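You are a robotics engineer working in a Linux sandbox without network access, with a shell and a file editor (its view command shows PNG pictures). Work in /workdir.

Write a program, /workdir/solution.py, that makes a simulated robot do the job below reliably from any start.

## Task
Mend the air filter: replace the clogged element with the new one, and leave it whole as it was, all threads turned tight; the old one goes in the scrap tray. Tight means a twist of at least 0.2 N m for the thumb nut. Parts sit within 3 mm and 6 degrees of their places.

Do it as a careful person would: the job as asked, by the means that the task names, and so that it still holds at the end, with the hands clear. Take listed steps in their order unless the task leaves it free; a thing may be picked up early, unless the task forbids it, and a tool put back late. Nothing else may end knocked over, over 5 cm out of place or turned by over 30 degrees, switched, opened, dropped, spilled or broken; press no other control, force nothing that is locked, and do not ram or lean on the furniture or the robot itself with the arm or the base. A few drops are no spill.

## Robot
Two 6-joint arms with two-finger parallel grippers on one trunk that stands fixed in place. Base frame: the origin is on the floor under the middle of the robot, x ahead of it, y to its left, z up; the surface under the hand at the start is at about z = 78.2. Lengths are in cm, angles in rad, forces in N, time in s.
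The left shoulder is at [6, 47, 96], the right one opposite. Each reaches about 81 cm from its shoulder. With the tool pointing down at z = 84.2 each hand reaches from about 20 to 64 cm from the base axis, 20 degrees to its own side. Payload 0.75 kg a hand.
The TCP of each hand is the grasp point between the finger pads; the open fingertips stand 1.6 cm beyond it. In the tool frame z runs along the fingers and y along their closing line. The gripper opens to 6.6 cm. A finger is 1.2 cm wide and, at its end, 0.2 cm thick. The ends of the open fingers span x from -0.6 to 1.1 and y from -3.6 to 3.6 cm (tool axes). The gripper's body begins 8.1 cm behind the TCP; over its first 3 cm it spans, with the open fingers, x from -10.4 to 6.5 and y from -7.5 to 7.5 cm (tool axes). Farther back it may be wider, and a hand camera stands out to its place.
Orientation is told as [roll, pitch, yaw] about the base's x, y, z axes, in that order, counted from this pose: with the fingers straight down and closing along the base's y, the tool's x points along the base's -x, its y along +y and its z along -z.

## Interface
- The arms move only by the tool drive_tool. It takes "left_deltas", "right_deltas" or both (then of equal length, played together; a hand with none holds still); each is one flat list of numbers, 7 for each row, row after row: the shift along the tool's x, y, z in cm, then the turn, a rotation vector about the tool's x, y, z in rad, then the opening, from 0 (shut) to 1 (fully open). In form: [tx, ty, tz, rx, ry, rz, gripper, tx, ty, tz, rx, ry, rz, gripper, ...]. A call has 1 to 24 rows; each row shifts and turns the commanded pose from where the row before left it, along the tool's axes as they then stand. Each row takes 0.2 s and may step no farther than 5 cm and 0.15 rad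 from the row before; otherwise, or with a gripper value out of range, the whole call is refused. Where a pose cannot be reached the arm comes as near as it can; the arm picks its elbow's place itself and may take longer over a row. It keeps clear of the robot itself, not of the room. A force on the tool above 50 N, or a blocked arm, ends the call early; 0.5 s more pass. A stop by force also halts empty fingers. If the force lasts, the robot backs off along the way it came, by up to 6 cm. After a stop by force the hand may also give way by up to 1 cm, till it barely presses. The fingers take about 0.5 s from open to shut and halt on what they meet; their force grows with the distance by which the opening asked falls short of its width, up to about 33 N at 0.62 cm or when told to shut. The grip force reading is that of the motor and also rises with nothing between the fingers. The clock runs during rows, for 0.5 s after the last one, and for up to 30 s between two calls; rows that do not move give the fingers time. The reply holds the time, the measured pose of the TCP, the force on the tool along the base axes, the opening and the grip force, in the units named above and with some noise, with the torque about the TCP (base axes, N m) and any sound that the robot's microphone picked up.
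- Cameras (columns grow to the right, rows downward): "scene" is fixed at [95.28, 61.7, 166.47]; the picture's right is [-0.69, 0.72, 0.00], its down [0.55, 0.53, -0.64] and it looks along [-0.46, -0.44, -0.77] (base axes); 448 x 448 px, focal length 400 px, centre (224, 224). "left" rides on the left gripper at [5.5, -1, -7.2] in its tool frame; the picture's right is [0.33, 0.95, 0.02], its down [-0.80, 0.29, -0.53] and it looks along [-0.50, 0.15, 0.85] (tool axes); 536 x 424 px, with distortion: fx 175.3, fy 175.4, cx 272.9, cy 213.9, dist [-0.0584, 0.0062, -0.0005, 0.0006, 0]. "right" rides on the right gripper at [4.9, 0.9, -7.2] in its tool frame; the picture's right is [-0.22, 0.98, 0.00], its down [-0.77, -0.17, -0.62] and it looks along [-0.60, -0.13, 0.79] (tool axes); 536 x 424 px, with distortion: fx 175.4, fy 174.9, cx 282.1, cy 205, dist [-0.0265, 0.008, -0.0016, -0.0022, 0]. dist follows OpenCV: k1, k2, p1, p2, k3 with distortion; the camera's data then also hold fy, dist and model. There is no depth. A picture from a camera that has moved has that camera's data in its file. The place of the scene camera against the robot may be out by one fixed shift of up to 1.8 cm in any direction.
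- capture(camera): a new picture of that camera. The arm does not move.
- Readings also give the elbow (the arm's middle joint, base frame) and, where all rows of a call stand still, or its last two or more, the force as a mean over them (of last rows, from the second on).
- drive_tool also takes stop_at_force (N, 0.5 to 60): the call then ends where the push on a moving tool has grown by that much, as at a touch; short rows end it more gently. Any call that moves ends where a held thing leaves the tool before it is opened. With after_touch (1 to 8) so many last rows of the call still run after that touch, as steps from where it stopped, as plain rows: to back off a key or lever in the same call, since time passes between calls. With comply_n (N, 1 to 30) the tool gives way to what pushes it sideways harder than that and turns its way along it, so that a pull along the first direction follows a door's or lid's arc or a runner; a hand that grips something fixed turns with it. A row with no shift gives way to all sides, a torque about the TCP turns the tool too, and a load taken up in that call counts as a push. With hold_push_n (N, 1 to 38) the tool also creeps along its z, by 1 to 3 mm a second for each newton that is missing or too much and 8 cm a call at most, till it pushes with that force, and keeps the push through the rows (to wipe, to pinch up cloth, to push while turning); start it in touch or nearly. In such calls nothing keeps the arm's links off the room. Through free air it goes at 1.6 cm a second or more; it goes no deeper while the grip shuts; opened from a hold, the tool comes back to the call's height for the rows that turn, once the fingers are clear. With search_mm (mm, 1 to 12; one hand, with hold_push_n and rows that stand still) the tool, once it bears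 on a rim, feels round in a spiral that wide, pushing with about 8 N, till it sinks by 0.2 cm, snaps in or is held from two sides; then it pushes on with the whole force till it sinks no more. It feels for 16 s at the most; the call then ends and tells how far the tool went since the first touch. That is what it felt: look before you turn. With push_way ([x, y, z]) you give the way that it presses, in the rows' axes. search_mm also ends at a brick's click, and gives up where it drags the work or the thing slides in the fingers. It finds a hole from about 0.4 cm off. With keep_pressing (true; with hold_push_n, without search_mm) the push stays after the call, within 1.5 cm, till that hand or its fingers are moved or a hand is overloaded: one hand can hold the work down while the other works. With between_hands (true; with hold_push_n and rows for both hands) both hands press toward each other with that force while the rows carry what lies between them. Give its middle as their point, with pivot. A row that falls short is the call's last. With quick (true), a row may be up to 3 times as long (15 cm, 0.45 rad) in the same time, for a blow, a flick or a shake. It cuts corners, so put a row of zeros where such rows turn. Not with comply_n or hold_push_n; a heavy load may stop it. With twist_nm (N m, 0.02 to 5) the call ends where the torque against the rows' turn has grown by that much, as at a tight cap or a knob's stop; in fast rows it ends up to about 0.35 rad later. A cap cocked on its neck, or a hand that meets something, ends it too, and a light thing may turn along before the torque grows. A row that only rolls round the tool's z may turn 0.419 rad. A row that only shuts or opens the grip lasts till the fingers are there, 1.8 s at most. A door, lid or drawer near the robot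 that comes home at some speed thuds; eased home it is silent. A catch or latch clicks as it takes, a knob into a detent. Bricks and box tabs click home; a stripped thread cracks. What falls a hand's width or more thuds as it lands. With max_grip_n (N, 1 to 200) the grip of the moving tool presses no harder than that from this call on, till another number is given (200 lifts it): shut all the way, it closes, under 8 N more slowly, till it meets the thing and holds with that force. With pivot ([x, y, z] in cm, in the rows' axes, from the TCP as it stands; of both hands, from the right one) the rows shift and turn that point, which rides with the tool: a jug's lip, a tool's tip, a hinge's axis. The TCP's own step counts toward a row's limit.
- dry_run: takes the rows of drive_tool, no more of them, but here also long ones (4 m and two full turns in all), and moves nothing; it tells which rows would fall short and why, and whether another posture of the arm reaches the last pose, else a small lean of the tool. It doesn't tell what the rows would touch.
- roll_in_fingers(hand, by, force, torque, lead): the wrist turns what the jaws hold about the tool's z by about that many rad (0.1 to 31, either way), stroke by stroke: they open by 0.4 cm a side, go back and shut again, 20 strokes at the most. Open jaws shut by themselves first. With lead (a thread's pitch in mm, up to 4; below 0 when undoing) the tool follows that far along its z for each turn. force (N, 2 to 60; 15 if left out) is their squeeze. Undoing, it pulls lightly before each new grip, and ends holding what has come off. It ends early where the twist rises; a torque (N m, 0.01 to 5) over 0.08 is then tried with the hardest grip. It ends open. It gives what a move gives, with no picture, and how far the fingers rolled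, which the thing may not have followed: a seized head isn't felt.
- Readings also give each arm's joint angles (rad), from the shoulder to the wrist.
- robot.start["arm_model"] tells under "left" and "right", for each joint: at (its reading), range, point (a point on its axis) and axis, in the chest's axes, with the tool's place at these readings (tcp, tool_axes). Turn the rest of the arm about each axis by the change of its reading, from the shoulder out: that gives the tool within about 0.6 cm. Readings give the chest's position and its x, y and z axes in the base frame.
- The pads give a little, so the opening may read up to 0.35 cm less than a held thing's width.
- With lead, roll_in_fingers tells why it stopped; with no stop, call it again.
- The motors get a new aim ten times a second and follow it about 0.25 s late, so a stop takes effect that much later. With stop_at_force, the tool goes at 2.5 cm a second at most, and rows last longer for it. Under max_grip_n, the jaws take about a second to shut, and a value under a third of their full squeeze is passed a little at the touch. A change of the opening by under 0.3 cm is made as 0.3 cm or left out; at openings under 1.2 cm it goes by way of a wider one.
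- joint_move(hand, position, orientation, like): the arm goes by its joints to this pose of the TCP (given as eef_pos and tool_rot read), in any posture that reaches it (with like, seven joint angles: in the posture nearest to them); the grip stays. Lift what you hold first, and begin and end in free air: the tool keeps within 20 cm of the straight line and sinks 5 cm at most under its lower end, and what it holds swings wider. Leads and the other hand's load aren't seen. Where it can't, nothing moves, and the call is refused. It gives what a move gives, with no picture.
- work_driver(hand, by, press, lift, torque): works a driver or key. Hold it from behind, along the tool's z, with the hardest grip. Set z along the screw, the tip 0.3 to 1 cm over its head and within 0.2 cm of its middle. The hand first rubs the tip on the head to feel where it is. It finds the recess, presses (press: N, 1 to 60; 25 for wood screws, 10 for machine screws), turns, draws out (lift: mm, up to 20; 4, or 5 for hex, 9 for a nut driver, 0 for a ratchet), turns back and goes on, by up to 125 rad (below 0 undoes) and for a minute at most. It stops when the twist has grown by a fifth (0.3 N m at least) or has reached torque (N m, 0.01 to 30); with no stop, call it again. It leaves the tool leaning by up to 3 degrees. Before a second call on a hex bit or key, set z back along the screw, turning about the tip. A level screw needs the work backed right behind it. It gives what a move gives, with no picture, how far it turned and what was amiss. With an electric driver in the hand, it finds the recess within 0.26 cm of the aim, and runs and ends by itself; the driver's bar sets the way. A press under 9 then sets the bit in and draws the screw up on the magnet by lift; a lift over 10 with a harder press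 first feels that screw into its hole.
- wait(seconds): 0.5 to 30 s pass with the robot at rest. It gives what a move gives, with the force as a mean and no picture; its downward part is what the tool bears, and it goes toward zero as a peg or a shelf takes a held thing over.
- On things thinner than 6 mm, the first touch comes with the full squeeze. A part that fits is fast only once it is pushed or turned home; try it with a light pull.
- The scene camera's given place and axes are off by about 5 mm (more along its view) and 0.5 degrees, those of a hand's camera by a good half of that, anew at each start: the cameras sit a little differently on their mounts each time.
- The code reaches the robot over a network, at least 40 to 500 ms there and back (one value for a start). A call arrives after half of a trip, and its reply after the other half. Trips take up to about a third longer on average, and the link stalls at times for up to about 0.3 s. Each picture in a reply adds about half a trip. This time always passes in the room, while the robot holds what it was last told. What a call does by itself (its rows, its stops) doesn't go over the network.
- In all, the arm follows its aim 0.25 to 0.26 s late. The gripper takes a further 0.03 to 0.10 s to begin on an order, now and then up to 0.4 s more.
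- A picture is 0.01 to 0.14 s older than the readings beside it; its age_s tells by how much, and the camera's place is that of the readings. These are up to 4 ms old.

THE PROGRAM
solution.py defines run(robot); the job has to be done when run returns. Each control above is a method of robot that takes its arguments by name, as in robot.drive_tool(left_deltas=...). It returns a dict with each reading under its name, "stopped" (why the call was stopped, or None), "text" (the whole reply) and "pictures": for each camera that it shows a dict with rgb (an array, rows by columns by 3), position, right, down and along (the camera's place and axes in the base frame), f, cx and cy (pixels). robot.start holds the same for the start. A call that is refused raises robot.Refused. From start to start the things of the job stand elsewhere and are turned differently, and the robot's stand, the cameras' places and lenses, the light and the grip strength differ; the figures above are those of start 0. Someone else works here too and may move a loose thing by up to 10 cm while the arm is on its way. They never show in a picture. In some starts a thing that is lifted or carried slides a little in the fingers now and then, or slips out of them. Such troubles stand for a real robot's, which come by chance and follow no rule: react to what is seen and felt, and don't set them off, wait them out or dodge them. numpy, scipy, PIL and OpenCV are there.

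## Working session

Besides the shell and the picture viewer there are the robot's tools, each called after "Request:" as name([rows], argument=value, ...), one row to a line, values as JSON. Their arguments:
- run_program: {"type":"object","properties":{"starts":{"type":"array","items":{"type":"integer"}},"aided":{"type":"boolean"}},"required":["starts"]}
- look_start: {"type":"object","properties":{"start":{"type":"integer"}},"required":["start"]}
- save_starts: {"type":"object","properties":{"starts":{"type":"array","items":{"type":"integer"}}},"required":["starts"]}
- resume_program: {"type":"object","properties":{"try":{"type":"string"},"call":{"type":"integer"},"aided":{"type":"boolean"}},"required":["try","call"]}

Start 0 reads:
time_s: 0.0
left_eef_pos: [35.14, 3.69, 103.16]
left_tool_rot: [0.021, 0.014, -0.004]
left_ft_force: [-0.1, -0.4, 0.0]
left_moment: [0.0, 0.01, 0.01]
left_gripper_width: 6.6
left_gripper_force: 0.0
left_joint angles: [0.979, 0.693, 0.0, 0.614, 0.0, 1.861, 0.974]
left_elbow: [19.21, 27.28, 115.31]
right_eef_pos: [36.14, -20.97, 103.38]
right_tool_rot: [-0.014, 0.014, 0.004]
right_ft_force: [0.4, 0.1, 0.1]
right_moment: [0.03, 0.01, 0.0]
right_gripper_width: 6.6
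right_gripper_force: 0.0
right_joint angles: [0.712, 0.147, 0.0, 1.473, 0.0, 1.543, 0.709]
right_elbow: [13.81, -40.3, 124.81]
chest position: [0.01, -0.0, 95.98]
chest axes: [[1.0, 0.0005, 0.0], [-0.0005, 1.0, 0.0], [0.0, 0.0, 1.0]]
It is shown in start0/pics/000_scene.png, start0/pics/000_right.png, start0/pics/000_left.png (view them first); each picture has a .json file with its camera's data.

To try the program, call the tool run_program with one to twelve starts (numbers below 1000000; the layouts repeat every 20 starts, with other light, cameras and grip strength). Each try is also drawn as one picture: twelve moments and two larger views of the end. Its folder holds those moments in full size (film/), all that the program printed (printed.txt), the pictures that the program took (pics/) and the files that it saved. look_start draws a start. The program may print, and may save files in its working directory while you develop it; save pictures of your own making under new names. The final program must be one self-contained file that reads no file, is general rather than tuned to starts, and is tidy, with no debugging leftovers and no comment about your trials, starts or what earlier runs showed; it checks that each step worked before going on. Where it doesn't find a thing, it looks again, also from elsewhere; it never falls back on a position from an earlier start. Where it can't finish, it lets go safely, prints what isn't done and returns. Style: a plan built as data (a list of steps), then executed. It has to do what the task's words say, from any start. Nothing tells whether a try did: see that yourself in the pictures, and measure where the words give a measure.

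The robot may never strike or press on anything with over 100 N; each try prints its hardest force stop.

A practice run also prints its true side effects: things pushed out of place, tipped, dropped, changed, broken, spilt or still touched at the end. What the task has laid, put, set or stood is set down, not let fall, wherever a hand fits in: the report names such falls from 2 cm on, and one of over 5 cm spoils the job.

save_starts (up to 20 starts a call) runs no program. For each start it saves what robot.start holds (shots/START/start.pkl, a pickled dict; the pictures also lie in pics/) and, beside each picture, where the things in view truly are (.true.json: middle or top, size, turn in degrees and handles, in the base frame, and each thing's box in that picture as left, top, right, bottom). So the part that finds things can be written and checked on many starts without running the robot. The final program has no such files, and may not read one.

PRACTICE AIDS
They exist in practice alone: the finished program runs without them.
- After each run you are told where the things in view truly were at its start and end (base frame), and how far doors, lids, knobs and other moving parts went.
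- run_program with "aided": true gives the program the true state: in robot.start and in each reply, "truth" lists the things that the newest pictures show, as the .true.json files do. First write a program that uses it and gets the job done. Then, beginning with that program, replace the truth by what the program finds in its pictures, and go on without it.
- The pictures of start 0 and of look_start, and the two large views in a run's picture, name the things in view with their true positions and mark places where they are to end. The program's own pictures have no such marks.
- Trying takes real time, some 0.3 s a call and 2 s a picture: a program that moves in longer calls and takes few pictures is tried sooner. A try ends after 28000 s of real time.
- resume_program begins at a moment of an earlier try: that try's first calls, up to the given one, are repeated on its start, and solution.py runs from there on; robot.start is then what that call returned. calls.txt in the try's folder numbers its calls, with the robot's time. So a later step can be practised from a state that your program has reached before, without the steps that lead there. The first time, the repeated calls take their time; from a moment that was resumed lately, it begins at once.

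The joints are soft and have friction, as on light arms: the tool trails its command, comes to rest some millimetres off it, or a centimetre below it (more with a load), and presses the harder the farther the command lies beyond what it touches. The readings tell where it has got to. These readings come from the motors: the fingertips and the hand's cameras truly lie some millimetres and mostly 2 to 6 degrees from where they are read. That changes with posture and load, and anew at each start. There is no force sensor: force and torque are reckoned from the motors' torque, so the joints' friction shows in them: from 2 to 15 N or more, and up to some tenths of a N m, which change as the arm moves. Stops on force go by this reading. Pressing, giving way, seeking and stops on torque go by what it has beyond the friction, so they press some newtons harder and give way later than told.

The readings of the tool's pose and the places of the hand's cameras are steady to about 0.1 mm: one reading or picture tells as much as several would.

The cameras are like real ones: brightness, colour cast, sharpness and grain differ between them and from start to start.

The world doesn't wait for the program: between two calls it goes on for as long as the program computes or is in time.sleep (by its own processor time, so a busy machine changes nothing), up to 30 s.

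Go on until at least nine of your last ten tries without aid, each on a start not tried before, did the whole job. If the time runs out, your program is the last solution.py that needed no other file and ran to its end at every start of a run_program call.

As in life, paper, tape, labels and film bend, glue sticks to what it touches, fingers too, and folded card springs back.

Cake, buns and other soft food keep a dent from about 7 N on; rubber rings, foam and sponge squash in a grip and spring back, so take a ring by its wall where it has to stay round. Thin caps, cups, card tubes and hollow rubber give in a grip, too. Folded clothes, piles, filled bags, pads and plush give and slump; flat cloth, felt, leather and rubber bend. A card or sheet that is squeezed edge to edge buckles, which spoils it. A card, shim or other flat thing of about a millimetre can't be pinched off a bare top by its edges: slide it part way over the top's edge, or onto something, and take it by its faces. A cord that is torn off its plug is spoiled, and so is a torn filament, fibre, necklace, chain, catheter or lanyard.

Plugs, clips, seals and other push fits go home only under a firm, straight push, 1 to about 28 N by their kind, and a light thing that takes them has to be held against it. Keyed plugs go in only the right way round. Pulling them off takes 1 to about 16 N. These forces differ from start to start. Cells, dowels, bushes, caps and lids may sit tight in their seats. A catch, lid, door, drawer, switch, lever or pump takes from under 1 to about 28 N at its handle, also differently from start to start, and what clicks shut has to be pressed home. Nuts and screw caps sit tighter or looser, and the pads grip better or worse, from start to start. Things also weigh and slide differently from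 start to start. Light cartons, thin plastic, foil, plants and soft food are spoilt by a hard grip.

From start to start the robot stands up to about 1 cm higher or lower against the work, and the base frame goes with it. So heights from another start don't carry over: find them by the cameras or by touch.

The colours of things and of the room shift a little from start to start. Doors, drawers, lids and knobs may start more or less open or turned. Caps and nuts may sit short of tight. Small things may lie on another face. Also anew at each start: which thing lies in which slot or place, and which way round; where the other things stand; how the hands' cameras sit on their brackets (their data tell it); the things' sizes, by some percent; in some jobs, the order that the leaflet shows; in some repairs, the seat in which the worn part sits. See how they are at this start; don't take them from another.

```bash
cd /workdir && ls -laR . | head -50 && cat start0/pics/*.json; nproc; free -g; python3 -V; pip list 2>/dev/null | head -50
```

```text
.:
total 16
drwxr-xr-x  4 agent agent 4096 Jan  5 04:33 .
drwxr-xr-x 22 root  root  4096 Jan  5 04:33 ..
drwxr-xr-x  2 agent agent 4096 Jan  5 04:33 pics
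drwxr-xr-x  3 agent agent 4096 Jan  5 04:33 start0

./pics:
total 8
drwxr-xr-x 2 agent agent 4096 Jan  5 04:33 .
drwxr-xr-x 4 agent agent 4096 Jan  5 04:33 ..

./start0:
total 12
drwxr-xr-x 3 agent agent 4096 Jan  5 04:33 .
drwxr-xr-x 4 agent agent 4096 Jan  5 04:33 ..
drwxr-xr-x 2 agent agent 4096 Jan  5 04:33 pics

./start0/pics:
total 1088
drwxr-xr-x 2 agent agent   4096 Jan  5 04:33 .
drwxr-xr-x 3 agent agent   4096 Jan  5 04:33 ..
-rw-r--r-- 1 agent agent    270 Jan  1  1970 000_left.json
-rw-r--r-- 1 agent agent 338029 Jan  1  1970 000_left.png
-rw-r--r-- 1 agent agent    278 Jan  1  1970 000_right.json
-rw-r--r-- 1 agent agent 354462 Jan  1  1970 000_right.png
-rw-r--r-- 1 agent agent    193 Jan  1  1970 000_scene.json
-rw-r--r-- 1 agent agent 394101 Jan  1  1970 000_scene.png
{"position": [29.73, 2.52, 110.5], "right": [-0.3213, 0.947, 0.0004], "down": [0.8087, 0.2742, 0.5204], "along": [0.4926, 0.1675, -0.8539], "f": 175.3, "cx": 272.9, "cy": 213.9, "fy": 175.4, "dist": [-0.0584, 0.0062, -0.0005, 0.0006, 0], "model": "radial", "age_s": 0.1}{"position": [31.44, -19.99, 110.63], "right": [0.2172, 0.9761, -0.0136], "down": [0.7746, -0.1639, 0.6109], "along": [0.5941, -0.1432, -0.7916], "f": 175.4, "cx": 282.1, "cy": 205.0, "fy": 174.9, "dist": [-0.0265, 0.008, -0.0016, -0.0022, 0], "model": "radial", "age_s": 0.093}{"position": [95.28, 61.7, 166.47], "right": [-0.6946, 0.7194, 0.0], "down": [0.5533, 0.5341, -0.6392], "along": [-0.4599, -0.444, -0.769], "f": 400.4, "cx": 224.0, "cy": 224.0, "age_s": 0.087}2
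               total        used        free      shared  buff/cache   available
Mem:               3           0           3           0           0           3
Swap:              0           0           0
Python 3.13.15
```

View /workdir/start0/pics/000_scene.png

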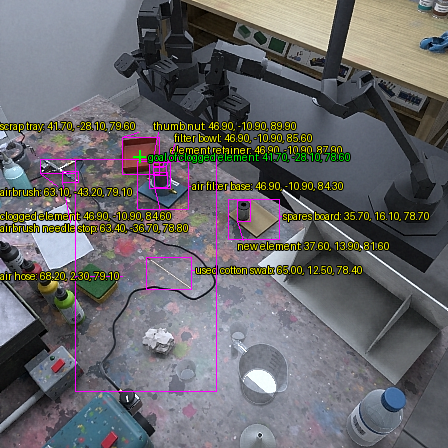

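View /workdir/start0/pics/000_right.png

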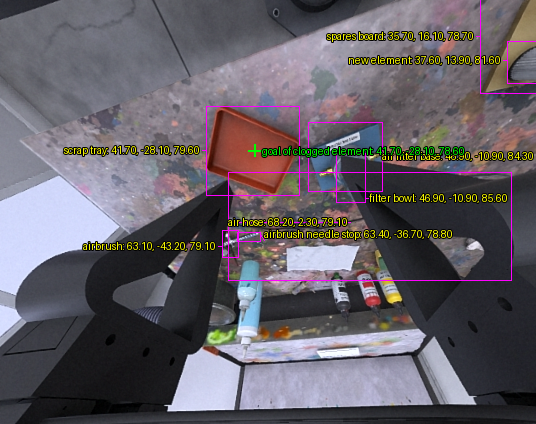

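View /workdir/start0/pics/000_left.png

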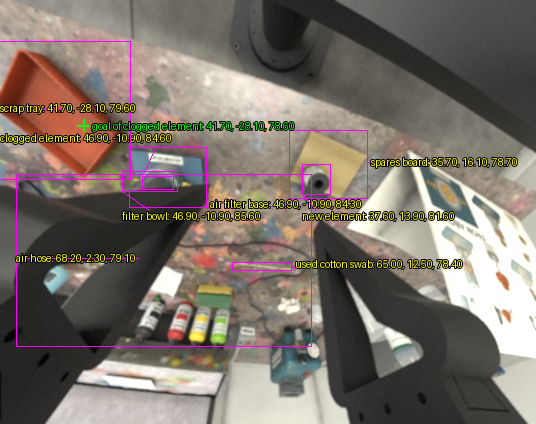

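Request:
save_starts(starts=[0,1,2,3,4,5,6,7,8,9,10,11,12,13,14,15,16,17,18,19])

```text
shots/0: start.pkl, pics/000_scene.true.json, pics/000_right.true.json, pics/000_left.true.json
shots/1: start.pkl, pics/000_scene.true.json, pics/000_right.true.json, pics/000_left.true.json
shots/2: start.pkl, pics/000_scene.true.json, pics/000_right.true.json, pics/000_left.true.json
shots/3: start.pkl, pics/000_scene.true.json, pics/000_right.true.json, pics/000_left.true.json
shots/4: start.pkl, pics/000_scene.true.json, pics/000_right.true.json, pics/000_left.true.json
shots/5: start.pkl, pics/000_scene.true.json, pics/000_right.true.json, pics/000_left.true.json
shots/6: start.pkl, pics/000_scene.true.json, pics/000_right.true.json, pics/000_left.true.json
shots/7: start.pkl, pics/000_scene.true.json, pics/000_right.true.json, pics/000_left.true.json
shots/8: start.pkl, pics/000_scene.true.json, pics/000_right.true.json, pics/000_left.true.json
shots/9: start.pkl, pics/000_scene.true.json, pics/000_right.true.json, pics/000_left.true.json
shots/10: start.pkl, pics/000_scene.true.json, pics/000_right.true.json, pics/000_left.true.json
shots/11: start.pkl, pics/000_scene.true.json, pics/000_right.true.json, pics/000_left.true.json
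shots/12: start.pkl, pics/000_scene.true.json, pics/000_right.true.json, pics/000_left.true.json
shots/13: start.pkl, pics/000_scene.true.json, pics/000_right.true.json, pics/000_left.true.json
shots/14: start.pkl, pics/000_scene.true.json, pics/000_right.true.json, pics/000_left.true.json
shots/15: start.pkl, pics/000_scene.true.json, pics/000_right.true.json, pics/000_left.true.json
shots/16: start.pkl, pics/000_scene.true.json, pics/000_right.true.json, pics/000_left.true.json
shots/17: start.pkl, pics/000_scene.true.json, pics/000_right.true.json, pics/000_left.true.json
shots/18: start.pkl, pics/000_scene.true.json, pics/000_right.true.json, pics/000_left.true.json
shots/19: start.pkl, pics/000_scene.true.json, pics/000_right.true.json, pics/000_left.true.json
```

```bash
cd /workdir && ls shots/0 shots/0/pics; cat shots/0/pics/000_scene.true.json; echo; python3 -c "
import pickle
d=pickle.load(open('shots/0/start.pkl','rb'))
for k,v in d.items():
    if k=='pictures':
        for c,p in v.items():
            print(c,{a:(b if a!='rgb' else b.shape) for a,b in p.items()})
    else: print(k,repr(v))
"; python3 -c "
import cv2,scipy,numpy;print(cv2.__version__,scipy.__version__,numpy.__version__)"; python3 -c "help('modules')" 2>/dev/null | tail -90; which gcc g++ cc
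```

```text
shots/0:
pics
start.pkl

shots/0/pics:
000_left.json
000_left.png
000_left.true.json
000_right.json
000_right.png
000_right.true.json
000_scene.json
000_scene.png
000_scene.true.json
{"time_s": 0.0, "things": [{"name": "air filter base", "centre": [46.9, -10.9, 84.3], "size": [12.5, 9.6, 12.2], "yaw": -80.0, "tilt": 0, "foot_top_z": [78.2, 90.4], "box": [137, 161, 188, 209]}, {"name": "new element", "centre": [37.6, 13.9, 81.6], "size": [3.6, 3.6, 5.0], "yaw": -164.0, "tilt": 0, "foot_top_z": [79.1, 84.1], "box": [237, 200, 250, 221]}, {"name": "element retainer", "centre": [46.9, -10.9, 87.9], "size": [3.8, 3.8, 1.6], "yaw": -80.0, "tilt": 0, "foot_top_z": [87.1, 88.7], "box": [153, 166, 166, 175]}, {"name": "filter bowl", "centre": [46.9, -10.9, 85.6], "size": [5.4, 5.4, 7.1], "yaw": -80.0, "tilt": 0, "foot_top_z": [82.1, 89.2], "box": [149, 162, 170, 188]}, {"name": "thumb nut", "centre": [46.9, -10.9, 89.9], "size": [2.9, 2.9, 1.4], "yaw": -80.0, "tilt": 0, "foot_top_z": [89.2, 90.6], "box": [153, 158, 163, 167]}, {"name": "clogged element", "centre": [46.9, -10.9, 84.6], "size": [3.6, 3.6, 5.0], "yaw": -80.0, "tilt": 0, "foot_top_z": [82.1, 87.1], "box": [154, 172, 167, 187]}, {"name": "scrap", "top": [41.7, -28.1, 78.6], "size": [13.7, 11.2], "yaw": -126.0}, {"name": "scrap tray", "centre": [41.7, -28.1, 79.6], "size": [14.3, 11.8, 2.8], "yaw": -126.0, "tilt": 0, "foot_top_z": [78.2, 81.0], "box": [122, 137, 159, 174]}, {"name": "spares board", "centre": [35.7, 16.1, 78.7], "size": [11.4, 9.3, 0.9], "yaw": -92.0, "tilt": 0, "foot_top_z": [78.2, 79.1], "box": [228, 199, 279, 239]}, {"name": "used cotton swab", "centre": [65.0, 12.5, 78.4], "size": [15.7, 0.5, 0.5], "yaw": -84.0, "tilt": 0, "foot_top_z": [78.1, 78.7], "box": [146, 257, 191, 289]}, {"name":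 "airbrush needle stop", "centre": [63.4, -36.7, 78.8], "moves": "turns", "axis": [-0.15, 0.99, -0.06], "pivot": [63.9, -39.6, 79.0], "now": 0.0, "shut_open": [0.0, 360.0], "box": [62, 171, 78, 182]}, {"name": "air hose", "centre": [68.2, 2.3, 79.1], "corners": [[91.8, 30.8, 85.7], [59.6, 24.0, 78.5], [56.5, -41.2, 78.7], [58.4, -41.8, 78.7]], "top_z": 85.7, "box": [75, 159, 216, 391]}, {"name": "airbrush", "centre": [63.1, -43.2, 79.1], "size": [11.8, 2.5, 8.9], "yaw": -81.0, "tilt": 87, "foot_top_z": [77.3, 80.9], "box": [40, 159, 75, 173]}]}
stopped None
text 'time_s: 0.0\nleft_eef_pos: [35.14, 3.69, 103.16]\nleft_tool_rot: [0.021, 0.014, -0.004]\nleft_ft_force: [-0.1, -0.4, 0.0]\nleft_moment: [0.0, 0.01, 0.01]\nleft_gripper_width: 6.6\nleft_gripper_force: 0.0\nleft_joint angles: [0.979, 0.693, 0.0, 0.614, 0.0, 1.861, 0.974]\nleft_elbow: [19.21, 27.28, 115.31]\nright_eef_pos: [36.14, -20.97, 103.38]\nright_tool_rot: [-0.014, 0.014, 0.004]\nright_ft_force: [0.4, 0.1, 0.1]\nright_moment: [0.03, 0.01, 0.0]\nright_gripper_width: 6.6\nright_gripper_force: 0.0\nright_joint angles: [0.712, 0.147, 0.0, 1.473, 0.0, 1.543, 0.709]\nright_elbow: [13.81, -40.3, 124.81]\nchest position: [0.01, -0.0, 95.98]\nchest axes: [[1.0, 0.0005, 0.0], [-0.0005, 1.0, 0.0], [0.0, 0.0, 1.0]]'
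time_s 0.0
left_eef_pos [35.14, 3.69, 103.16]
left_tool_rot [0.021, 0.014, -0.004]
left_ft_force [-0.1, -0.4, 0.0]
left_moment [0.0, 0.01, 0.01]
left_gripper_width 6.6
left_gripper_force 0.0
left_joint angles [0.979, 0.693, 0.0, 0.614, 0.0, 1.861, 0.974]
left_elbow [19.21, 27.28, 115.31]
right_eef_pos [36.14, -20.97, 103.38]
right_tool_rot [-0.014, 0.014, 0.004]
right_ft_force [0.4, 0.1, 0.1]
right_moment [0.03, 0.01, 0.0]
right_gripper_width 6.6
right_gripper_force 0.0
right_joint angles [0.712, 0.147, 0.0, 1.473, 0.0, 1.543, 0.709]
right_elbow [13.81, -40.3, 124.81]
chest position [0.01, -0.0, 95.98]
chest axes [[1.0, 0.0005, 0.0], [-0.0005, 1.0, 0.0], [0.0, 0.0, 1.0]]
scene {'position': array([ 95.28,  61.7 , 166.47]), 'right': array([-0.6946,  0.7194,  0.    ]), 'down': array([ 0.5533,  0.5341, -0.6392]), 'along': array([-0.4599, -0.444 , -0.769 ]), 'f': 400.4, 'cx': 224.0, 'cy': 224.0, 'age_s': 0.087, 'rgb': (448, 448, 3)}
right {'position': array([ 31.44, -19.99, 110.63]), 'right': array([ 0.2172,  0.9761, -0.0136]), 'down': array([ 0.7746, -0.1639,  0.6109]), 'along': array([ 0.5941, -0.1432, -0.7916]), 'f': 175.4, 'cx': 282.1, 'cy': 205.0, 'fy': 174.9, 'dist': array([-0.0265,  0.008 , -0.0016, -0.0022,  0.    ]), 'model': 'radial', 'age_s': 0.093, 'rgb': (424, 536, 3)}
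left {'position': array([ 29.73,   2.52, 110.5 ]), 'right': array([-3.213e-01,  9.470e-01,  4.000e-04]), 'down': array([0.8087, 0.2742, 0.5204]), 'along': array([ 0.4926,  0.1675, -0.8539]), 'f': 175.3, 'cx': 272.9, 'cy': 213.9, 'fy': 175.4, 'dist': array([-0.0584,  0.0062, -0.0005,  0.0006,  0.    ]), 'model': 'radial', 'age_s': 0.1, 'rgb': (424, 536, 3)}
arm_model {'left': {'at': [0.97843, 0.69255, 0.00017, 0.61348, 0.00035, 1.86017, 0.97302], 'range': [[-3.05433, 3.05433], [-1.81514, 1.22173], [0.0, 0.0], [0.03491, 3.10669], [-3.05433, 3.05433], [-1.8326, 2.19911], [-3.05433, 3.05433]], 'point': [[6.0, 47.0, -4.8], [6.0, 47.0, 0.0], [6.0, 47.0, 0.0], [19.25, 27.31, 19.29], [30.03, 11.29, 24.52], [35.42, 3.28, 27.13], [35.27, 3.5, 16.66]], 'axis': [[0.0, 0.0, -1.0], [0.8296, 0.5583, 0.0], [0.0, 0.0, 0.0], [0.8296, 0.5583, 0.0], [-0.5389, 0.8007, -0.2616], [0.8297, 0.5583, -0.0003], [0.0141, -0.0204, 0.9997]], 'slides': [False, False, False, False, False, False, False], 'tcp': [35.15, 3.69, 7.16], 'tool_axes': [[-0.9999, 0.0045, 0.0134], [0.0048, 0.9998, 0.0203], [-0.0133, 0.0204, -0.9997]]}, 'right': {'at': [0.71262, 0.14626, 0.0, 1.47323, -0.0007, 1.54322, 0.70913], 'range': [[-3.05433, 3.05433], [-1.81514, 1.22173], [0.0, 0.0], [0.03491, 3.10669], [-3.05433, 3.05433], [-1.8326, 2.19911], [-3.05433, 3.05433]], 'point': [[6.0, -47.0, -4.81], [6.0, -47.0, 0.0], [6.0, -47.0, 0.0], [13.77, -40.29, 28.81], [28.88, -27.23, 27.84], [36.44, -20.7, 27.35], [36.28, -20.85, 16.88]], 'axis': [[0.0, 0.0, 1.0], [-0.6538, 0.7567, 0.0], [0.0, 0.0, 0.0], [-0.6538, 0.7567, 0.0], [0.7558, 0.653, -0.0487], [-0.6538, 0.7566, -0.0008], [-0.0154, -0.0143, -0.9998]], 'slides': [False, False, False, False, False, False, False], 'tcp': [36.14, -20.99, 7.38], 'tool_axes': [[-0.9999, -0.0027, 0.0147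], [-0.0029, 0.9999, -0.0143], [-0.0146, -0.0143, -0.9998]]}}
4.12.0 1.16.1 2.3.5

Please wait a moment while I gather a list of all available modules...

OpenGL              _stat               fcntl               readline
PIL                 _statistics         filecmp             reprlib
__future__          _string             fileinput           resource
__hello__           _strptime           fnmatch             rlcompleter
__phello__          _struct             fractions           robot_link
_abc                _suggestions        fsspec              runpy
_aix_support        _symtable           ftplib              sched
_android_support    _sysconfig          functools           scipy
_apple_support      _sysconfigdata__linux_x86_64-linux-gnu gc                  secrets
_ast                _testbuffer         genericpath         select
_asyncio            _testcapi           getopt              selectors
_bisect             _testclinic         getpass             shelve
_blake2             _testclinic_limited gettext             shlex
_bz2                _testexternalinspection glfw                shutil
_codecs             _testimportmultiple glob                signal
_codecs_cn          _testinternalcapi   graphlib            site
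_codecs_hk          _testlimitedcapi    grp                 smtplib
_codecs_iso2022     _testmultiphase     gzip                socket
_codecs_jp          _testsinglephase    hashlib             socketserver
_codecs_kr          _thread             heapq               sqlite3
_codecs_tw          _threading_local    hmac                sre_compile
_collections        _tokenize           html                sre_constants
_collections_abc    _tracemalloc        http                sre_parse
_colorize           _typing             idlelib             ssl
_compat_pickle      _uuid               imaplib             stat
_compression        _warnings           importlib           statistics
_contextvars        _weakref            importlib_resources string
_csv                _weakrefset         inspect             stringprep
_ctypes             _xxtestfuzz         io                  struct
_ctypes_test        _zoneinfo           ipaddress           subprocess
_curses             abc                 itertools           symtable
_curses_panel       absl                json                sys
_datetime           antigravity         keyword             sysconfig
_dbm                argparse            linecache           syslog
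_decimal            array               locale              tabnanny
_elementtree        ast                 logging             tarfile
_functools          asyncio             lzma                tempfile
_gdbm               atexit              mailbox             termios
_hashlib            base64              marshal             test
_heapq              bdb                 math                textwrap
_imp                binascii            mimetypes           this
_interpchannels     bisect              mmap                threading
_interpqueues       builtins            modulefinder        time
_interpreters       bz2                 mujoco              timeit
_io                 cProfile            multiprocessing     tkinter
_ios_support        calendar            netrc               token
_json               cmath               ntpath              tokenize
_locale             cmd                 nturl2path          tomllib
_lsprof             code                numbers             trace
_lzma               codecs              numpy               traceback
_markupbase         codeop              opcode              tracemalloc
_md5                collections         operator            tty
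_multibytecodec     colorsys            optparse            turtle
_multiprocessing    compileall          os                  turtledemo
_opcode             concurrent          pathlib             types
_opcode_metadata    configparser        pdb                 typing
_operator           contextlib          pickle              typing_extensions
_osx_support        contextvars         pickletools         unicodedata
_pickle             copy                pkgutil             unittest
_posixshmem         copyreg             platform            urllib
_posixsubprocess    csv                 plistlib            uuid
_py_abc             ctypes              poplib              venv
_pydatetime         curses              posix               warnings
_pydecimal          cv2                 posixpath           wave
_pyio               dataclasses         pprint              weakref
_pylong             datetime            profile             webbrowser
_pyrepl             dbm                 pstats              wsgiref
_queue              decimal             pty                 xml
_random             difflib             pwd                 xmlrpc
_sha1               dis                 py_compile          xxlimited
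_sha2               doctest             pyclbr              xxlimited_35
_sha3               email               pydoc               xxsubtype
_signal             encodings           pydoc_data          zipapp
_sitebuiltins       ensurepip           pyexpat             zipfile
_socket             enum                queue               zipimport
_sqlite3            errno               quopri              zipp
_sre                etils               random              zlib
_ssl                faulthandler        re                  zoneinfo

Enter any module name to get more help.  Or, type "modules spam" to search
for modules whose name or summary contain the string "spam".
which: no gcc in (/usr/local/sbin:/usr/local/bin:/usr/sbin:/usr/bin:/sbin:/bin)
which: no g++ in (/usr/local/sbin:/usr/local/bin:/usr/sbin:/usr/bin:/sbin:/bin)
which: no cc in (/usr/local/sbin:/usr/local/bin:/usr/sbin:/usr/bin:/sbin:/bin)
```

```bash
cd /workdir && python3 -c "
import json,pickle
for s in range(20):
    T={}
    for c in ['scene','left','right']:
        for t in json.load(open(f'shots/{s}/pics/000_{c}.true.json'))['things']: T[t['name']]=t
    d=pickle.load(open(f'shots/{s}/start.pkl','rb'))
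    print('---',s,d['left_eef_pos'],d['right_eef_pos'],d['chest position'],d['pictures']['scene']['position'],d['pictures']['scene']['f'])
    for n,t in T.items():
        if n in ('air filter base','new element','element retainer','filter bowl','thumb nut','clogged element','scrap tray','spares board'):
            print('  ',n,t.get('centre'),t.get('size'),t.get('yaw'),t.get('tilt'),t.get('foot_top_z'))
    print('   other:',[(n,t.get('centre')) for n,t in T.items() if n not in ('air filter base','new element','element retainer','filter bowl','thumb nut','clogged element','scrap tray','spares board','scrap')])
"
python3 -c "
from PIL import Image
for k in range(2):
    W=Image.new('RGB',(448*4,448*3))
    for i in range(12):
        s=k*12+i
        if s<20: W.paste(Image.open(f'shots/{s}/pics/000_scene.png'),(448*(i%4),448*(i//4)))
    W.save(f'pics/scenes{k}.png')
"
```

```text
--- 0 [35.14, 3.69, 103.16] [36.14, -20.97, 103.38] [0.01, -0.0, 95.98] [ 95.28  61.7  166.47] 400.4
   air filter base [46.9, -10.9, 84.3] [12.5, 9.6, 12.2] -80.0 0 [78.2, 90.4]
   new element [37.6, 13.9, 81.6] [3.6, 3.6, 5.0] -164.0 0 [79.1, 84.1]
   element retainer [46.9, -10.9, 87.9] [3.8, 3.8, 1.6] -80.0 0 [87.1, 88.7]
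   filter bowl [46.9, -10.9, 85.6] [5.4, 5.4, 7.1] -80.0 0 [82.1, 89.2]
   thumb nut [46.9, -10.9, 89.9] [2.9, 2.9, 1.4] -80.0 0 [89.2, 90.6]
   clogged element [46.9, -10.9, 84.6] [3.6, 3.6, 5.0] -80.0 0 [82.1, 87.1]
   scrap tray [41.7, -28.1, 79.6] [14.3, 11.8, 2.8] -126.0 0 [78.2, 81.0]
   spares board [35.7, 16.1, 78.7] [11.4, 9.3, 0.9] -92.0 0 [78.2, 79.1]
   other: [('used cotton swab', [65.0, 12.5, 78.4]), ('airbrush needle stop', [63.4, -36.7, 78.8]), ('air hose', [68.2, 2.3, 79.1]), ('airbrush', [63.1, -43.2, 79.1])]
--- 1 [34.97, 4.58, 103.1] [35.52, -21.89, 103.35] [-0.0, 0.01, 96.0] [-39.08 -56.57 122.41] 580.1
   air filter base [39.5, -9.3, 84.4] [12.3, 9.4, 12.0] -46.0 0 [78.4, 90.4]
   new element [46.9, 15.7, 81.8] [3.6, 3.6, 4.9] -92.0 0 [79.3, 84.2]
   element retainer [39.5, -9.3, 87.9] [3.8, 3.8, 1.6] -46.0 0 [87.1, 88.7]
   filter bowl [39.5, -9.3, 85.6] [5.3, 5.3, 7.0] -46.0 0 [82.1, 89.1]
   thumb nut [39.5, -9.3, 89.9] [2.8, 2.8, 1.4] -110.0 0 [89.2, 90.6]
   clogged element [39.5, -9.3, 84.6] [3.6, 3.6, 4.9] -46.0 0 [82.1, 87.1]
   spares board [46.7, 12.9, 78.8] [10.2, 9.5, 1.0] -145.0 0 [78.4, 79.3]
   scrap tray [41.0, -37.0, 80.0] [14.7, 11.8, 3.2] -74.0 0 [78.4, 81.6]
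   other: [('airbrush needle stop', [57.7, -41.8, 78.9]), ('air hose', [66.7, -2.3, 79.2]), ('used cotton swab', [67.2, 6.5, 78.6]), ('airbrush', [56.3, -48.2, 79.2]), ('nozzle cap', [70.4, -47.7, 92.4])]
--- 2 [26.62, 11.4, 106.62] [26.5, -11.53, 109.88] [-0.01, -0.01, 96.0] [-45.77  95.34 163.32] 615.4
   air filter base [42.3, 2.9, 83.7] [12.7, 9.8, 12.4] -104.0 0 [77.5, 89.9]
   new element [41.7, 21.7, 81.0] [3.7, 3.7, 5.1] -153.0 0 [78.4, 83.5]
   element retainer [42.3, 2.9, 87.3] [3.9, 3.9, 1.7] -104.0 0 [86.5, 88.1]
   filter bowl [42.3, 2.9, 85.0] [5.5, 5.5, 7.2] -104.0 0 [81.4, 88.6]
   thumb nut [42.3, 2.9, 89.4] [2.9, 2.9, 1.5] -104.0 0 [88.6, 90.1]
   clogged element [42.3, 2.9, 84.0] [3.7, 3.7, 5.1] -104.0 0 [81.4, 86.5]
   spares board [40.1, 19.7, 78.0] [10.7, 8.6, 0.9] -89.0 0 [77.5, 78.4]
   scrap tray [44.9, -18.4, 79.0] [13.8, 12.6, 3.0] -98.0 0 [77.5, 80.5]
   other: []
--- 3 [31.09, 28.09, 115.3] [28.61, -2.27, 103.47] [0.02, -0.01, 96.0] [-45.01 -92.46 195.74] 615.4
   air filter base [37.9, 10.4, 84.7] [12.3, 9.5, 12.1] -27.0 0 [78.7, 90.7]
   new element [39.0, 32.8, 82.0] [3.6, 3.6, 4.9] 95.0 0 [79.5, 84.5]
   element retainer [37.9, 10.4, 88.2] [3.8, 3.8, 1.6] -27.0 0 [87.4, 89.0]
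   filter bowl [37.9, 10.4, 86.0] [5.3, 5.3, 7.0] -27.0 0 [82.4, 89.5]
   thumb nut [37.9, 10.4, 90.2] [2.8, 2.8, 1.4] -27.0 0 [89.5, 90.9]
   clogged element [37.9, 10.4, 84.9] [3.6, 3.6, 4.9] -27.0 0 [82.4, 87.4]
   scrap tray [41.9, -10.1, 80.2] [15.7, 11.6, 3.1] -99.0 0 [78.6, 81.8]
   spares board [35.5, 31.7, 79.1] [10.4, 9.6, 0.9] -75.0 0 [78.6, 79.5]
   other: []
--- 4 [30.47, 18.13, 109.49] [32.36, -14.03, 103.22] [0.0, -0.01, 95.99] [-39.6  -86.27 129.67] 613.5
   air filter base [43.6, 1.6, 84.3] [12.4, 9.6, 12.1] -127.0 0 [78.2, 90.3]
   new element [37.8, 23.5, 81.5] [3.6, 3.6, 5.0] -38.0 0 [79.1, 84.0]
   element retainer [43.6, 1.6, 87.8] [3.8, 3.8, 1.6] -127.0 0 [87.0, 88.6]
   filter bowl [43.6, 1.6, 85.6] [5.4, 5.4, 7.1] -127.0 0 [82.0, 89.1]
   thumb nut [43.6, 1.6, 89.8] [2.9, 2.9, 1.4] -127.0 0 [89.1, 90.5]
   clogged element [43.6, 1.6, 84.5] [3.6, 3.6, 5.0] -127.0 0 [82.0, 87.0]
   scrap tray [52.0, -17.4, 79.7] [14.8, 12.3, 2.9] -101.0 0 [78.2, 81.1]
   spares board [42.5, 24.0, 78.6] [10.6, 8.8, 0.9] -43.0 0 [78.2, 79.1]
   other: [('airbrush needle stop', [66.7, -27.9, 78.8])]
--- 5 [34.59, 23.55, 107.63] [34.8, -5.14, 103.31] [0.01, 0.01, 96.01] [103.8  -73.24 221.53] 615.4
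   air filter base [34.3, 11.6, 84.6] [12.2, 9.4, 12.0] -112.0 0 [78.6, 90.6]
   new element [42.0, 24.1, 81.9] [3.6, 3.6, 4.9] 45.0 0 [79.5, 84.4]
   element retainer [34.3, 11.6, 88.1] [3.8, 3.8, 1.6] -112.0 0 [87.3, 88.9]
   filter bowl [34.3, 11.6, 85.9] [5.3, 5.3, 7.0] -112.0 0 [82.4, 89.4]
   thumb nut [34.3, 11.6, 90.2] [2.8, 2.8, 1.4] -86.0 0 [89.5, 90.9]
   clogged element [34.3, 11.6, 84.8] [3.6, 3.6, 4.9] -112.0 0 [82.4, 87.3]
   scrap tray [41.4, -13.0, 80.2] [16.0, 11.8, 3.2] -83.0 0 [78.6, 81.8]
   spares board [39.6, 26.9, 79.1] [11.8, 9.6, 0.9] -98.0 0 [78.6, 79.5]
   other: [('airbrush needle stop', [56.0, -27.4, 79.2]), ('used cotton swab', [62.2, 21.5, 78.8]), ('air filter leaflet', [42.5, 57.6, 92.2]), ('air hose', [65.5, 12.0, 79.5]), ('mixing cup', [62.0, 44.0, 80.6]), ('airbrush', [55.0, -33.8, 79.5])]
--- 6 [33.85, 24.63, 107.78] [27.87, -7.48, 109.07] [-0.01, 0.0, 96.01] [ -25.41 -129.94  150.73] 615.4
   air filter base [46.5, 6.6, 84.5] [12.8, 9.8, 12.5] -63.0 0 [78.3, 90.7]
   new element [48.4, 24.0, 81.8] [3.7, 3.7, 5.1] -82.0 0 [79.2, 84.3]
   element retainer [46.5, 6.6, 88.1] [3.9, 3.9, 1.7] -63.0 0 [87.3, 89.0]
   filter bowl [46.5, 6.6, 85.8] [5.5, 5.5, 7.3] -63.0 0 [82.2, 89.5]
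   thumb nut [46.5, 6.6, 90.2] [2.9, 2.9, 1.5] -63.0 0 [89.5, 90.9]
   clogged element [46.5, 6.6, 84.8] [3.7, 3.7, 5.1] -63.0 0 [82.2, 87.3]
   spares board [48.4, 22.9, 78.8] [10.6, 9.2, 0.9] -86.0 0 [78.3, 79.2]
   scrap tray [49.2, -16.4, 79.7] [16.1, 13.0, 2.9] -77.0 0 [78.3, 81.2]
   other: [('air filter leaflet', [41.3, 58.1, 92.4])]
--- 7 [29.94, 18.97, 109.48] [27.86, -7.27, 105.67] [-0.01, -0.0, 96.0] [117.52  76.35 152.37] 428.9
   air filter base [47.9, 5.2, 83.4] [12.9, 10.0, 12.6] -78.0 0 [77.1, 89.8]
   new element [58.1, 25.4, 80.6] [3.8, 3.8, 5.2] -155.0 0 [78.0, 83.2]
   element retainer [47.9, 5.2, 87.1] [4.0, 4.0, 1.7] -78.0 0 [86.3, 88.0]
   filter bowl [47.9, 5.2, 84.8] [5.6, 5.6, 7.4] -78.0 0 [81.1, 88.5]
   thumb nut [47.9, 5.2, 89.4] [3.0, 3.0, 1.5] 27.0 0 [88.6, 90.1]
   clogged element [47.9, 5.2, 83.7] [3.8, 3.8, 5.2] -78.0 0 [81.1, 86.3]
   scrap tray [48.3, -22.5, 78.6] [14.8, 12.2, 3.0] -100.0 0 [77.1, 80.1]
   spares board [59.9, 27.2, 77.6] [11.6, 8.5, 0.9] -103.0 0 [77.1, 78.0]
   other: []
--- 8 [40.37, 26.77, 103.21] [27.24, -9.74, 107.45] [-0.0, 0.0, 96.01] [ 99.95  84.03 149.83] 436.8
   air filter base [47.1, 6.0, 84.1] [12.6, 9.7, 12.3] -116.0 0 [78.0, 90.3]
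   new element [45.5, 25.2, 81.4] [3.7, 3.7, 5.1] -108.0 0 [78.9, 83.9]
   element retainer [47.1, 6.0, 87.7] [3.9, 3.9, 1.7] -116.0 0 [86.9, 88.6]
   filter bowl [47.1, 6.0, 85.5] [5.4, 5.4, 7.2] -116.0 0 [81.9, 89.0]
   thumb nut [47.1, 6.0, 90.0] [2.9, 2.9, 1.5] 160.0 0 [89.3, 90.7]
   clogged element [47.1, 6.0, 84.4] [3.7, 3.7, 5.1] -116.0 0 [81.9, 86.9]
   spares board [46.0, 24.6, 78.4] [11.8, 9.3, 0.9] -96.0 0 [78.0, 78.9]
   scrap tray [40.0, -15.1, 79.4] [15.7, 12.3, 2.8] -65.0 0 [78.0, 80.8]
   other: [('air filter leaflet', [40.9, 56.3, 92.2]), ('used cotton swab', [63.1, 17.1, 78.2]), ('mixing cup', [69.0, 39.4, 80.1]), ('air hose', [64.9, 7.6, 78.8]), ('measuring jug', [62.8, 53.4, 83.8]), ('used paper wad', [78.1, 29.1, 79.3])]
--- 9 [28.7, 3.62, 103.79] [29.78, -19.16, 108.21] [0.0, 0.01, 96.02] [-22.26  93.74 182.34] 615.4
   air filter base [49.6, -11.7, 84.9] [12.5, 9.6, 12.2] -117.0 0 [78.7, 91.0]
   new element [43.9, 13.2, 82.1] [3.7, 3.7, 5.0] -108.0 0 [79.6, 84.6]
   element retainer [49.6, -11.7, 88.4] [3.9, 3.9, 1.6] -117.0 0 [87.6, 89.3]
   filter bowl [49.6, -11.7, 86.2] [5.4, 5.4, 7.1] -117.0 0 [82.6, 89.7]
   thumb nut [49.6, -11.7, 90.6] [2.9, 2.9, 1.4] -177.0 0 [89.8, 91.3]
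   clogged element [49.6, -11.7, 85.1] [3.7, 3.7, 5.0] -117.0 0 [82.6, 87.6]
   spares board [43.3, 15.3, 79.2] [10.2, 9.6, 0.8] -115.0 0 [78.7, 79.6]
   scrap tray [46.0, -32.7, 80.2] [14.0, 11.6, 3.0] -89.0 0 [78.7, 81.7]
   other: []
--- 10 [30.04, 18.92, 112.17] [28.45, -4.36, 105.71] [-0.01, 0.01, 95.99] [-21.94 -55.02 127.63] 569.9
   air filter base [36.5, 8.0, 83.7] [12.2, 9.4, 11.9] -148.0 0 [77.8, 89.6]
   new element [39.7, 28.5, 81.1] [3.6, 3.6, 4.9] -100.0 0 [78.7, 83.6]
   element retainer [36.5, 8.0, 87.2] [3.7, 3.7, 1.6] -148.0 0 [86.4, 88.0]
   filter bowl [36.5, 8.0, 85.0] [5.2, 5.2, 6.9] -148.0 0 [81.5, 88.4]
   thumb nut [36.5, 8.0, 89.3] [2.8, 2.8, 1.4] 56.0 0 [88.6, 90.0]
   clogged element [36.5, 8.0, 83.9] [3.6, 3.6, 4.9] -148.0 0 [81.5, 86.4]
   scrap tray [42.6, -16.0, 79.2] [15.3, 12.3, 2.8] -54.0 0 [77.8, 80.6]
   spares board [38.1, 27.8, 78.2] [10.4, 8.5, 0.9] -58.0 0 [77.8, 78.7]
   other: []
--- 11 [27.16, 10.14, 106.69] [36.95, -19.38, 102.34] [-0.01, 0.0, 96.0] [104.2   74.87 141.54] 391.5
   air filter base [42.1, -6.1, 83.3] [12.4, 9.5, 12.1] -72.0 0 [77.3, 89.4]
   new element [42.0, 16.0, 80.7] [3.6, 3.6, 5.0] -139.0 0 [78.2, 83.1]
   element retainer [42.1, -6.1, 86.9] [3.8, 3.8, 1.6] -72.0 0 [86.0, 87.7]
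   filter bowl [42.1, -6.1, 84.6] [5.3, 5.3, 7.0] -72.0 0 [81.1, 88.1]
   thumb nut [42.1, -6.1, 88.8] [2.9, 2.9, 1.4] -72.0 0 [88.1, 89.6]
   clogged element [42.1, -6.1, 83.6] [3.6, 3.6, 5.0] -72.0 0 [81.1, 86.0]
   scrap tray [39.9, -26.3, 78.7] [15.3, 11.5, 2.8] -80.0 0 [77.3, 80.1]
   spares board [39.6, 11.6, 77.7] [11.6, 8.7, 0.9] -104.0 0 [77.3, 78.2]
   other: [('airbrush needle stop', [64.5, -35.3, 77.8]), ('airbrush', [64.4, -41.8, 78.2])]
--- 12 [30.53, 18.02, 112.44] [27.55, -8.54, 108.44] [0.01, 0.01, 95.99] [-56.88 106.85 222.4 ] 615.4
   air filter base [42.5, 1.5, 83.8] [12.9, 9.9, 12.6] -117.0 0 [77.5, 90.1]
   new element [45.4, 30.2, 81.0] [3.8, 3.8, 5.2] 35.0 0 [78.4, 83.6]
   element retainer [42.5, 1.5, 87.5] [4.0, 4.0, 1.7] -117.0 0 [86.6, 88.3]
   filter bowl [42.5, 1.5, 85.2] [5.6, 5.6, 7.3] -117.0 0 [81.5, 88.8]
   thumb nut [42.5, 1.5, 89.6] [3.0, 3.0, 1.5] -117.0 0 [88.8, 90.3]
   clogged element [42.5, 1.5, 84.1] [3.8, 3.8, 5.2] -117.0 0 [81.5, 86.6]
   scrap tray [50.8, -15.1, 79.1] [14.2, 11.3, 3.2] -80.0 0 [77.5, 80.8]
   spares board [43.3, 28.7, 78.0] [11.1, 8.5, 0.9] -101.0 0 [77.5, 78.4]
   other: []
--- 13 [32.25, 14.57, 103.68] [32.38, -13.95, 103.68] [0.02, -0.01, 95.99] [-64.65 175.62 221.31] 615.4
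   air filter base [44.3, 3.3, 84.7] [12.3, 9.5, 12.0] -112.0 0 [78.7, 90.8]
   new element [47.6, 24.3, 82.1] [3.6, 3.6, 4.9] -74.0 0 [79.7, 84.6]
   element retainer [44.3, 3.3, 88.2] [3.8, 3.8, 1.6] -112.0 0 [87.4, 89.1]
   filter bowl [44.3, 3.3, 86.0] [5.3, 5.3, 7.0] -112.0 0 [82.5, 89.5]
   thumb nut [44.3, 3.3, 90.5] [2.8, 2.8, 1.4] -56.0 0 [89.8, 91.2]
   clogged element [44.3, 3.3, 85.0] [3.6, 3.6, 4.9] -112.0 0 [82.5, 87.4]
   scrap tray [40.6, -27.2, 80.2] [16.1, 12.3, 3.0] -94.0 0 [78.7, 81.7]
   spares board [47.4, 22.1, 79.2] [11.4, 8.8, 0.9] -79.0 0 [78.7, 79.7]
   other: [('airbrush needle stop', [61.9, -31.7, 79.3]), ('used cotton swab', [68.0, 17.2, 78.9]), ('air hose', [69.3, 7.5, 79.6])]
--- 14 [30.19, 18.51, 111.62] [27.87, -7.57, 107.46] [0.0, 0.0, 95.99] [-24.09 -33.33 158.67] 466.5
   air filter base [37.3, 7.9, 83.8] [12.2, 9.4, 11.9] -67.0 0 [77.9, 89.8]
   new element [39.6, 28.9, 81.3] [3.6, 3.6, 4.9] 161.0 0 [78.8, 83.7]
   element retainer [37.3, 7.9, 87.3] [3.8, 3.8, 1.6] -67.0 0 [86.5, 88.1]
   filter bowl [37.3, 7.9, 85.1] [5.3, 5.3, 6.9] -67.0 0 [81.6, 88.6]
   thumb nut [37.3, 7.9, 89.5] [2.8, 2.8, 1.4] -73.0 0 [88.8, 90.2]
   clogged element [37.3, 7.9, 84.1] [3.6, 3.6, 4.9] -67.0 0 [81.6, 86.5]
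   scrap tray [46.0, -18.6, 79.4] [15.6, 12.3, 3.1] -71.0 0 [77.9, 81.0]
   spares board [39.3, 32.0, 78.3] [11.6, 9.2, 0.9] -89.0 0 [77.9, 78.8]
   other: []
--- 15 [31.15, 17.01, 111.33] [33.57, -10.69, 102.43] [0.01, -0.01, 96.01] [-14.23 -27.4  159.89] 493.4
   air filter base [40.7, 8.1, 83.5] [12.4, 9.5, 12.1] -113.0 0 [77.5, 89.6]
   new element [52.8, 21.3, 80.8] [3.6, 3.6, 5.0] -116.0 0 [78.4, 83.3]
   element retainer [40.7, 8.1, 87.1] [3.8, 3.8, 1.6] -113.0 0 [86.3, 87.9]
   filter bowl [40.7, 8.1, 84.8] [5.3, 5.3, 7.1] -113.0 0 [81.3, 88.3]
   thumb nut [40.7, 8.1, 89.1] [2.9, 2.9, 1.4] -113.0 0 [88.3, 89.8]
   clogged element [40.7, 8.1, 83.8] [3.6, 3.6, 5.0] -113.0 0 [81.3, 86.3]
   scrap tray [41.0, -15.6, 78.9] [16.0, 11.5, 2.8] -114.0 0 [77.5, 80.3]
   spares board [49.9, 23.3, 77.9] [11.6, 8.6, 0.9] -125.0 0 [77.5, 78.4]
   other: [('airbrush needle stop', [63.9, -32.7, 78.0])]
--- 16 [34.9, 23.06, 106.98] [33.73, -10.29, 104.29] [0.03, 0.0, 95.99] [ 92.27  88.5  152.72] 476.6
   air filter base [40.5, 8.6, 85.1] [12.9, 9.9, 12.6] -120.0 0 [78.8, 91.4]
   new element [41.3, 25.9, 82.4] [3.8, 3.8, 5.2] -136.0 0 [79.8, 85.0]
   element retainer [40.5, 8.6, 88.8] [4.0, 4.0, 1.7] -120.0 0 [88.0, 89.7]
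   filter bowl [40.5, 8.6, 86.5] [5.6, 5.6, 7.3] -120.0 0 [82.8, 90.2]
   thumb nut [40.5, 8.6, 91.0] [3.0, 3.0, 1.5] 53.0 0 [90.2, 91.7]
   clogged element [40.5, 8.6, 85.4] [3.8, 3.8, 5.2] -120.0 0 [82.8, 88.0]
   scrap tray [30.6, -12.0, 80.2] [14.3, 12.1, 2.8] -90.0 0 [78.8, 81.6]
   spares board [36.8, 24.7, 79.3] [10.4, 9.5, 1.0] -122.0 0 [78.8, 79.8]
   other: [('airbrush needle stop', [54.9, -23.3, 79.4]), ('used cotton swab', [58.8, 25.8, 79.0]), ('airbrush', [54.3, -29.8, 79.7]), ('air hose', [63.4, 16.2, 79.7]), ('nozzle cap', [68.2, -27.6, 92.9]), ('mixing cup', [55.8, 46.5, 80.9]), ('air filter leaflet', [37.6, 60.5, 92.5])]
--- 17 [32.63, 13.7, 104.03] [30.75, -17.54, 110.2] [0.01, 0.02, 96.01] [ 96.91  89.48 126.75] 531.0
   air filter base [44.6, -3.4, 84.8] [12.9, 10.0, 12.6] -48.0 0 [78.5, 91.1]
   new element [42.5, 20.9, 81.6] [3.8, 3.8, 5.2] -13.0 21 [78.2, 84.9]
   element retainer [44.6, -3.4, 88.5] [4.0, 4.0, 1.7] -48.0 0 [87.7, 89.3]
   filter bowl [44.6, -3.4, 86.2] [5.6, 5.6, 7.4] -48.0 0 [82.5, 89.8]
   thumb nut [44.6, -3.4, 90.7] [3.0, 3.0, 1.5] -68.0 0 [90.0, 91.5]
   clogged element [44.6, -3.4, 85.1] [3.8, 3.8, 5.2] -48.0 0 [82.5, 87.7]
   spares board [47.7, 13.4, 79.0] [11.8, 9.2, 0.9] -101.0 0 [78.5, 79.4]
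   scrap tray [35.5, -28.3, 80.0] [15.1, 12.9, 3.0] -93.0 0 [78.5, 81.5]
   other: [('air filter leaflet', [42.9, 46.7, 91.1]), ('used cotton swab', [66.0, 10.4, 78.7])]
--- 18 [31.24, 16.68, 106.19] [32.46, -13.96, 103.56] [-0.01, -0.01, 96.0] [-37.4  -89.1  144.34] 615.4
   air filter base [42.1, 4.2, 84.7] [12.2, 9.4, 11.9] -53.0 0 [78.8, 90.7]
   new element [45.7, 17.9, 82.1] [3.6, 3.6, 4.9] -149.0 0 [79.7, 84.6]
   element retainer [42.1, 4.2, 88.2] [3.7, 3.7, 1.6] -53.0 0 [87.4, 89.0]
   filter bowl [42.1, 4.2, 86.0] [5.2, 5.2, 6.9] -53.0 0 [82.5, 89.4]
   thumb nut [42.1, 4.2, 90.1] [2.8, 2.8, 1.4] -53.0 0 [89.4, 90.8]
   clogged element [42.1, 4.2, 84.9] [3.6, 3.6, 4.9] -53.0 0 [82.5, 87.4]
   scrap tray [37.5, -25.2, 80.3] [15.6, 12.0, 3.0] -116.0 0 [78.8, 81.8]
   spares board [45.5, 19.8, 79.2] [11.9, 8.6, 0.9] -89.0 0 [78.8, 79.7]
   other: [('air filter leaflet', [39.3, 52.4, 92.9]), ('used cotton swab', [62.3, 16.6, 78.9]), ('airbrush needle stop', [59.6, -32.6, 79.3]), ('air hose', [64.6, 6.9, 79.6])]
--- 19 [32.2, 14.76, 103.95] [26.17, -12.36, 106.66] [0.0, -0.0, 95.99] [ -6.93 100.17 143.33] 531.8
   air filter base [37.9, -3.3, 85.0] [12.4, 9.5, 12.1] -73.0 0 [78.9, 91.1]
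   new element [41.8, 22.0, 82.3] [3.6, 3.6, 5.0] -162.0 0 [79.8, 84.8]
   element retainer [37.9, -3.3, 88.5] [3.8, 3.8, 1.6] -73.0 0 [87.7, 89.3]
   filter bowl [37.9, -3.3, 86.3] [5.3, 5.3, 7.1] -73.0 0 [82.7, 89.8]
   thumb nut [37.9, -3.3, 90.6] [2.9, 2.9, 1.4] -70.0 0 [89.9, 91.4]
   clogged element [37.9, -3.3, 85.2] [3.6, 3.6, 5.0] -73.0 0 [82.7, 87.7]
   spares board [37.6, 25.6, 79.4] [11.9, 9.5, 0.9] -67.0 0 [78.9, 79.8]
   scrap tray [38.8, -19.0, 80.5] [14.0, 11.8, 3.1] -83.0 0 [78.9, 82.1]
   other: [('used cotton swab', [64.0, 19.2, 79.1]), ('air hose', [66.5, 8.4, 79.8]), ('airbrush needle stop', [57.0, -29.6, 79.5])]
```

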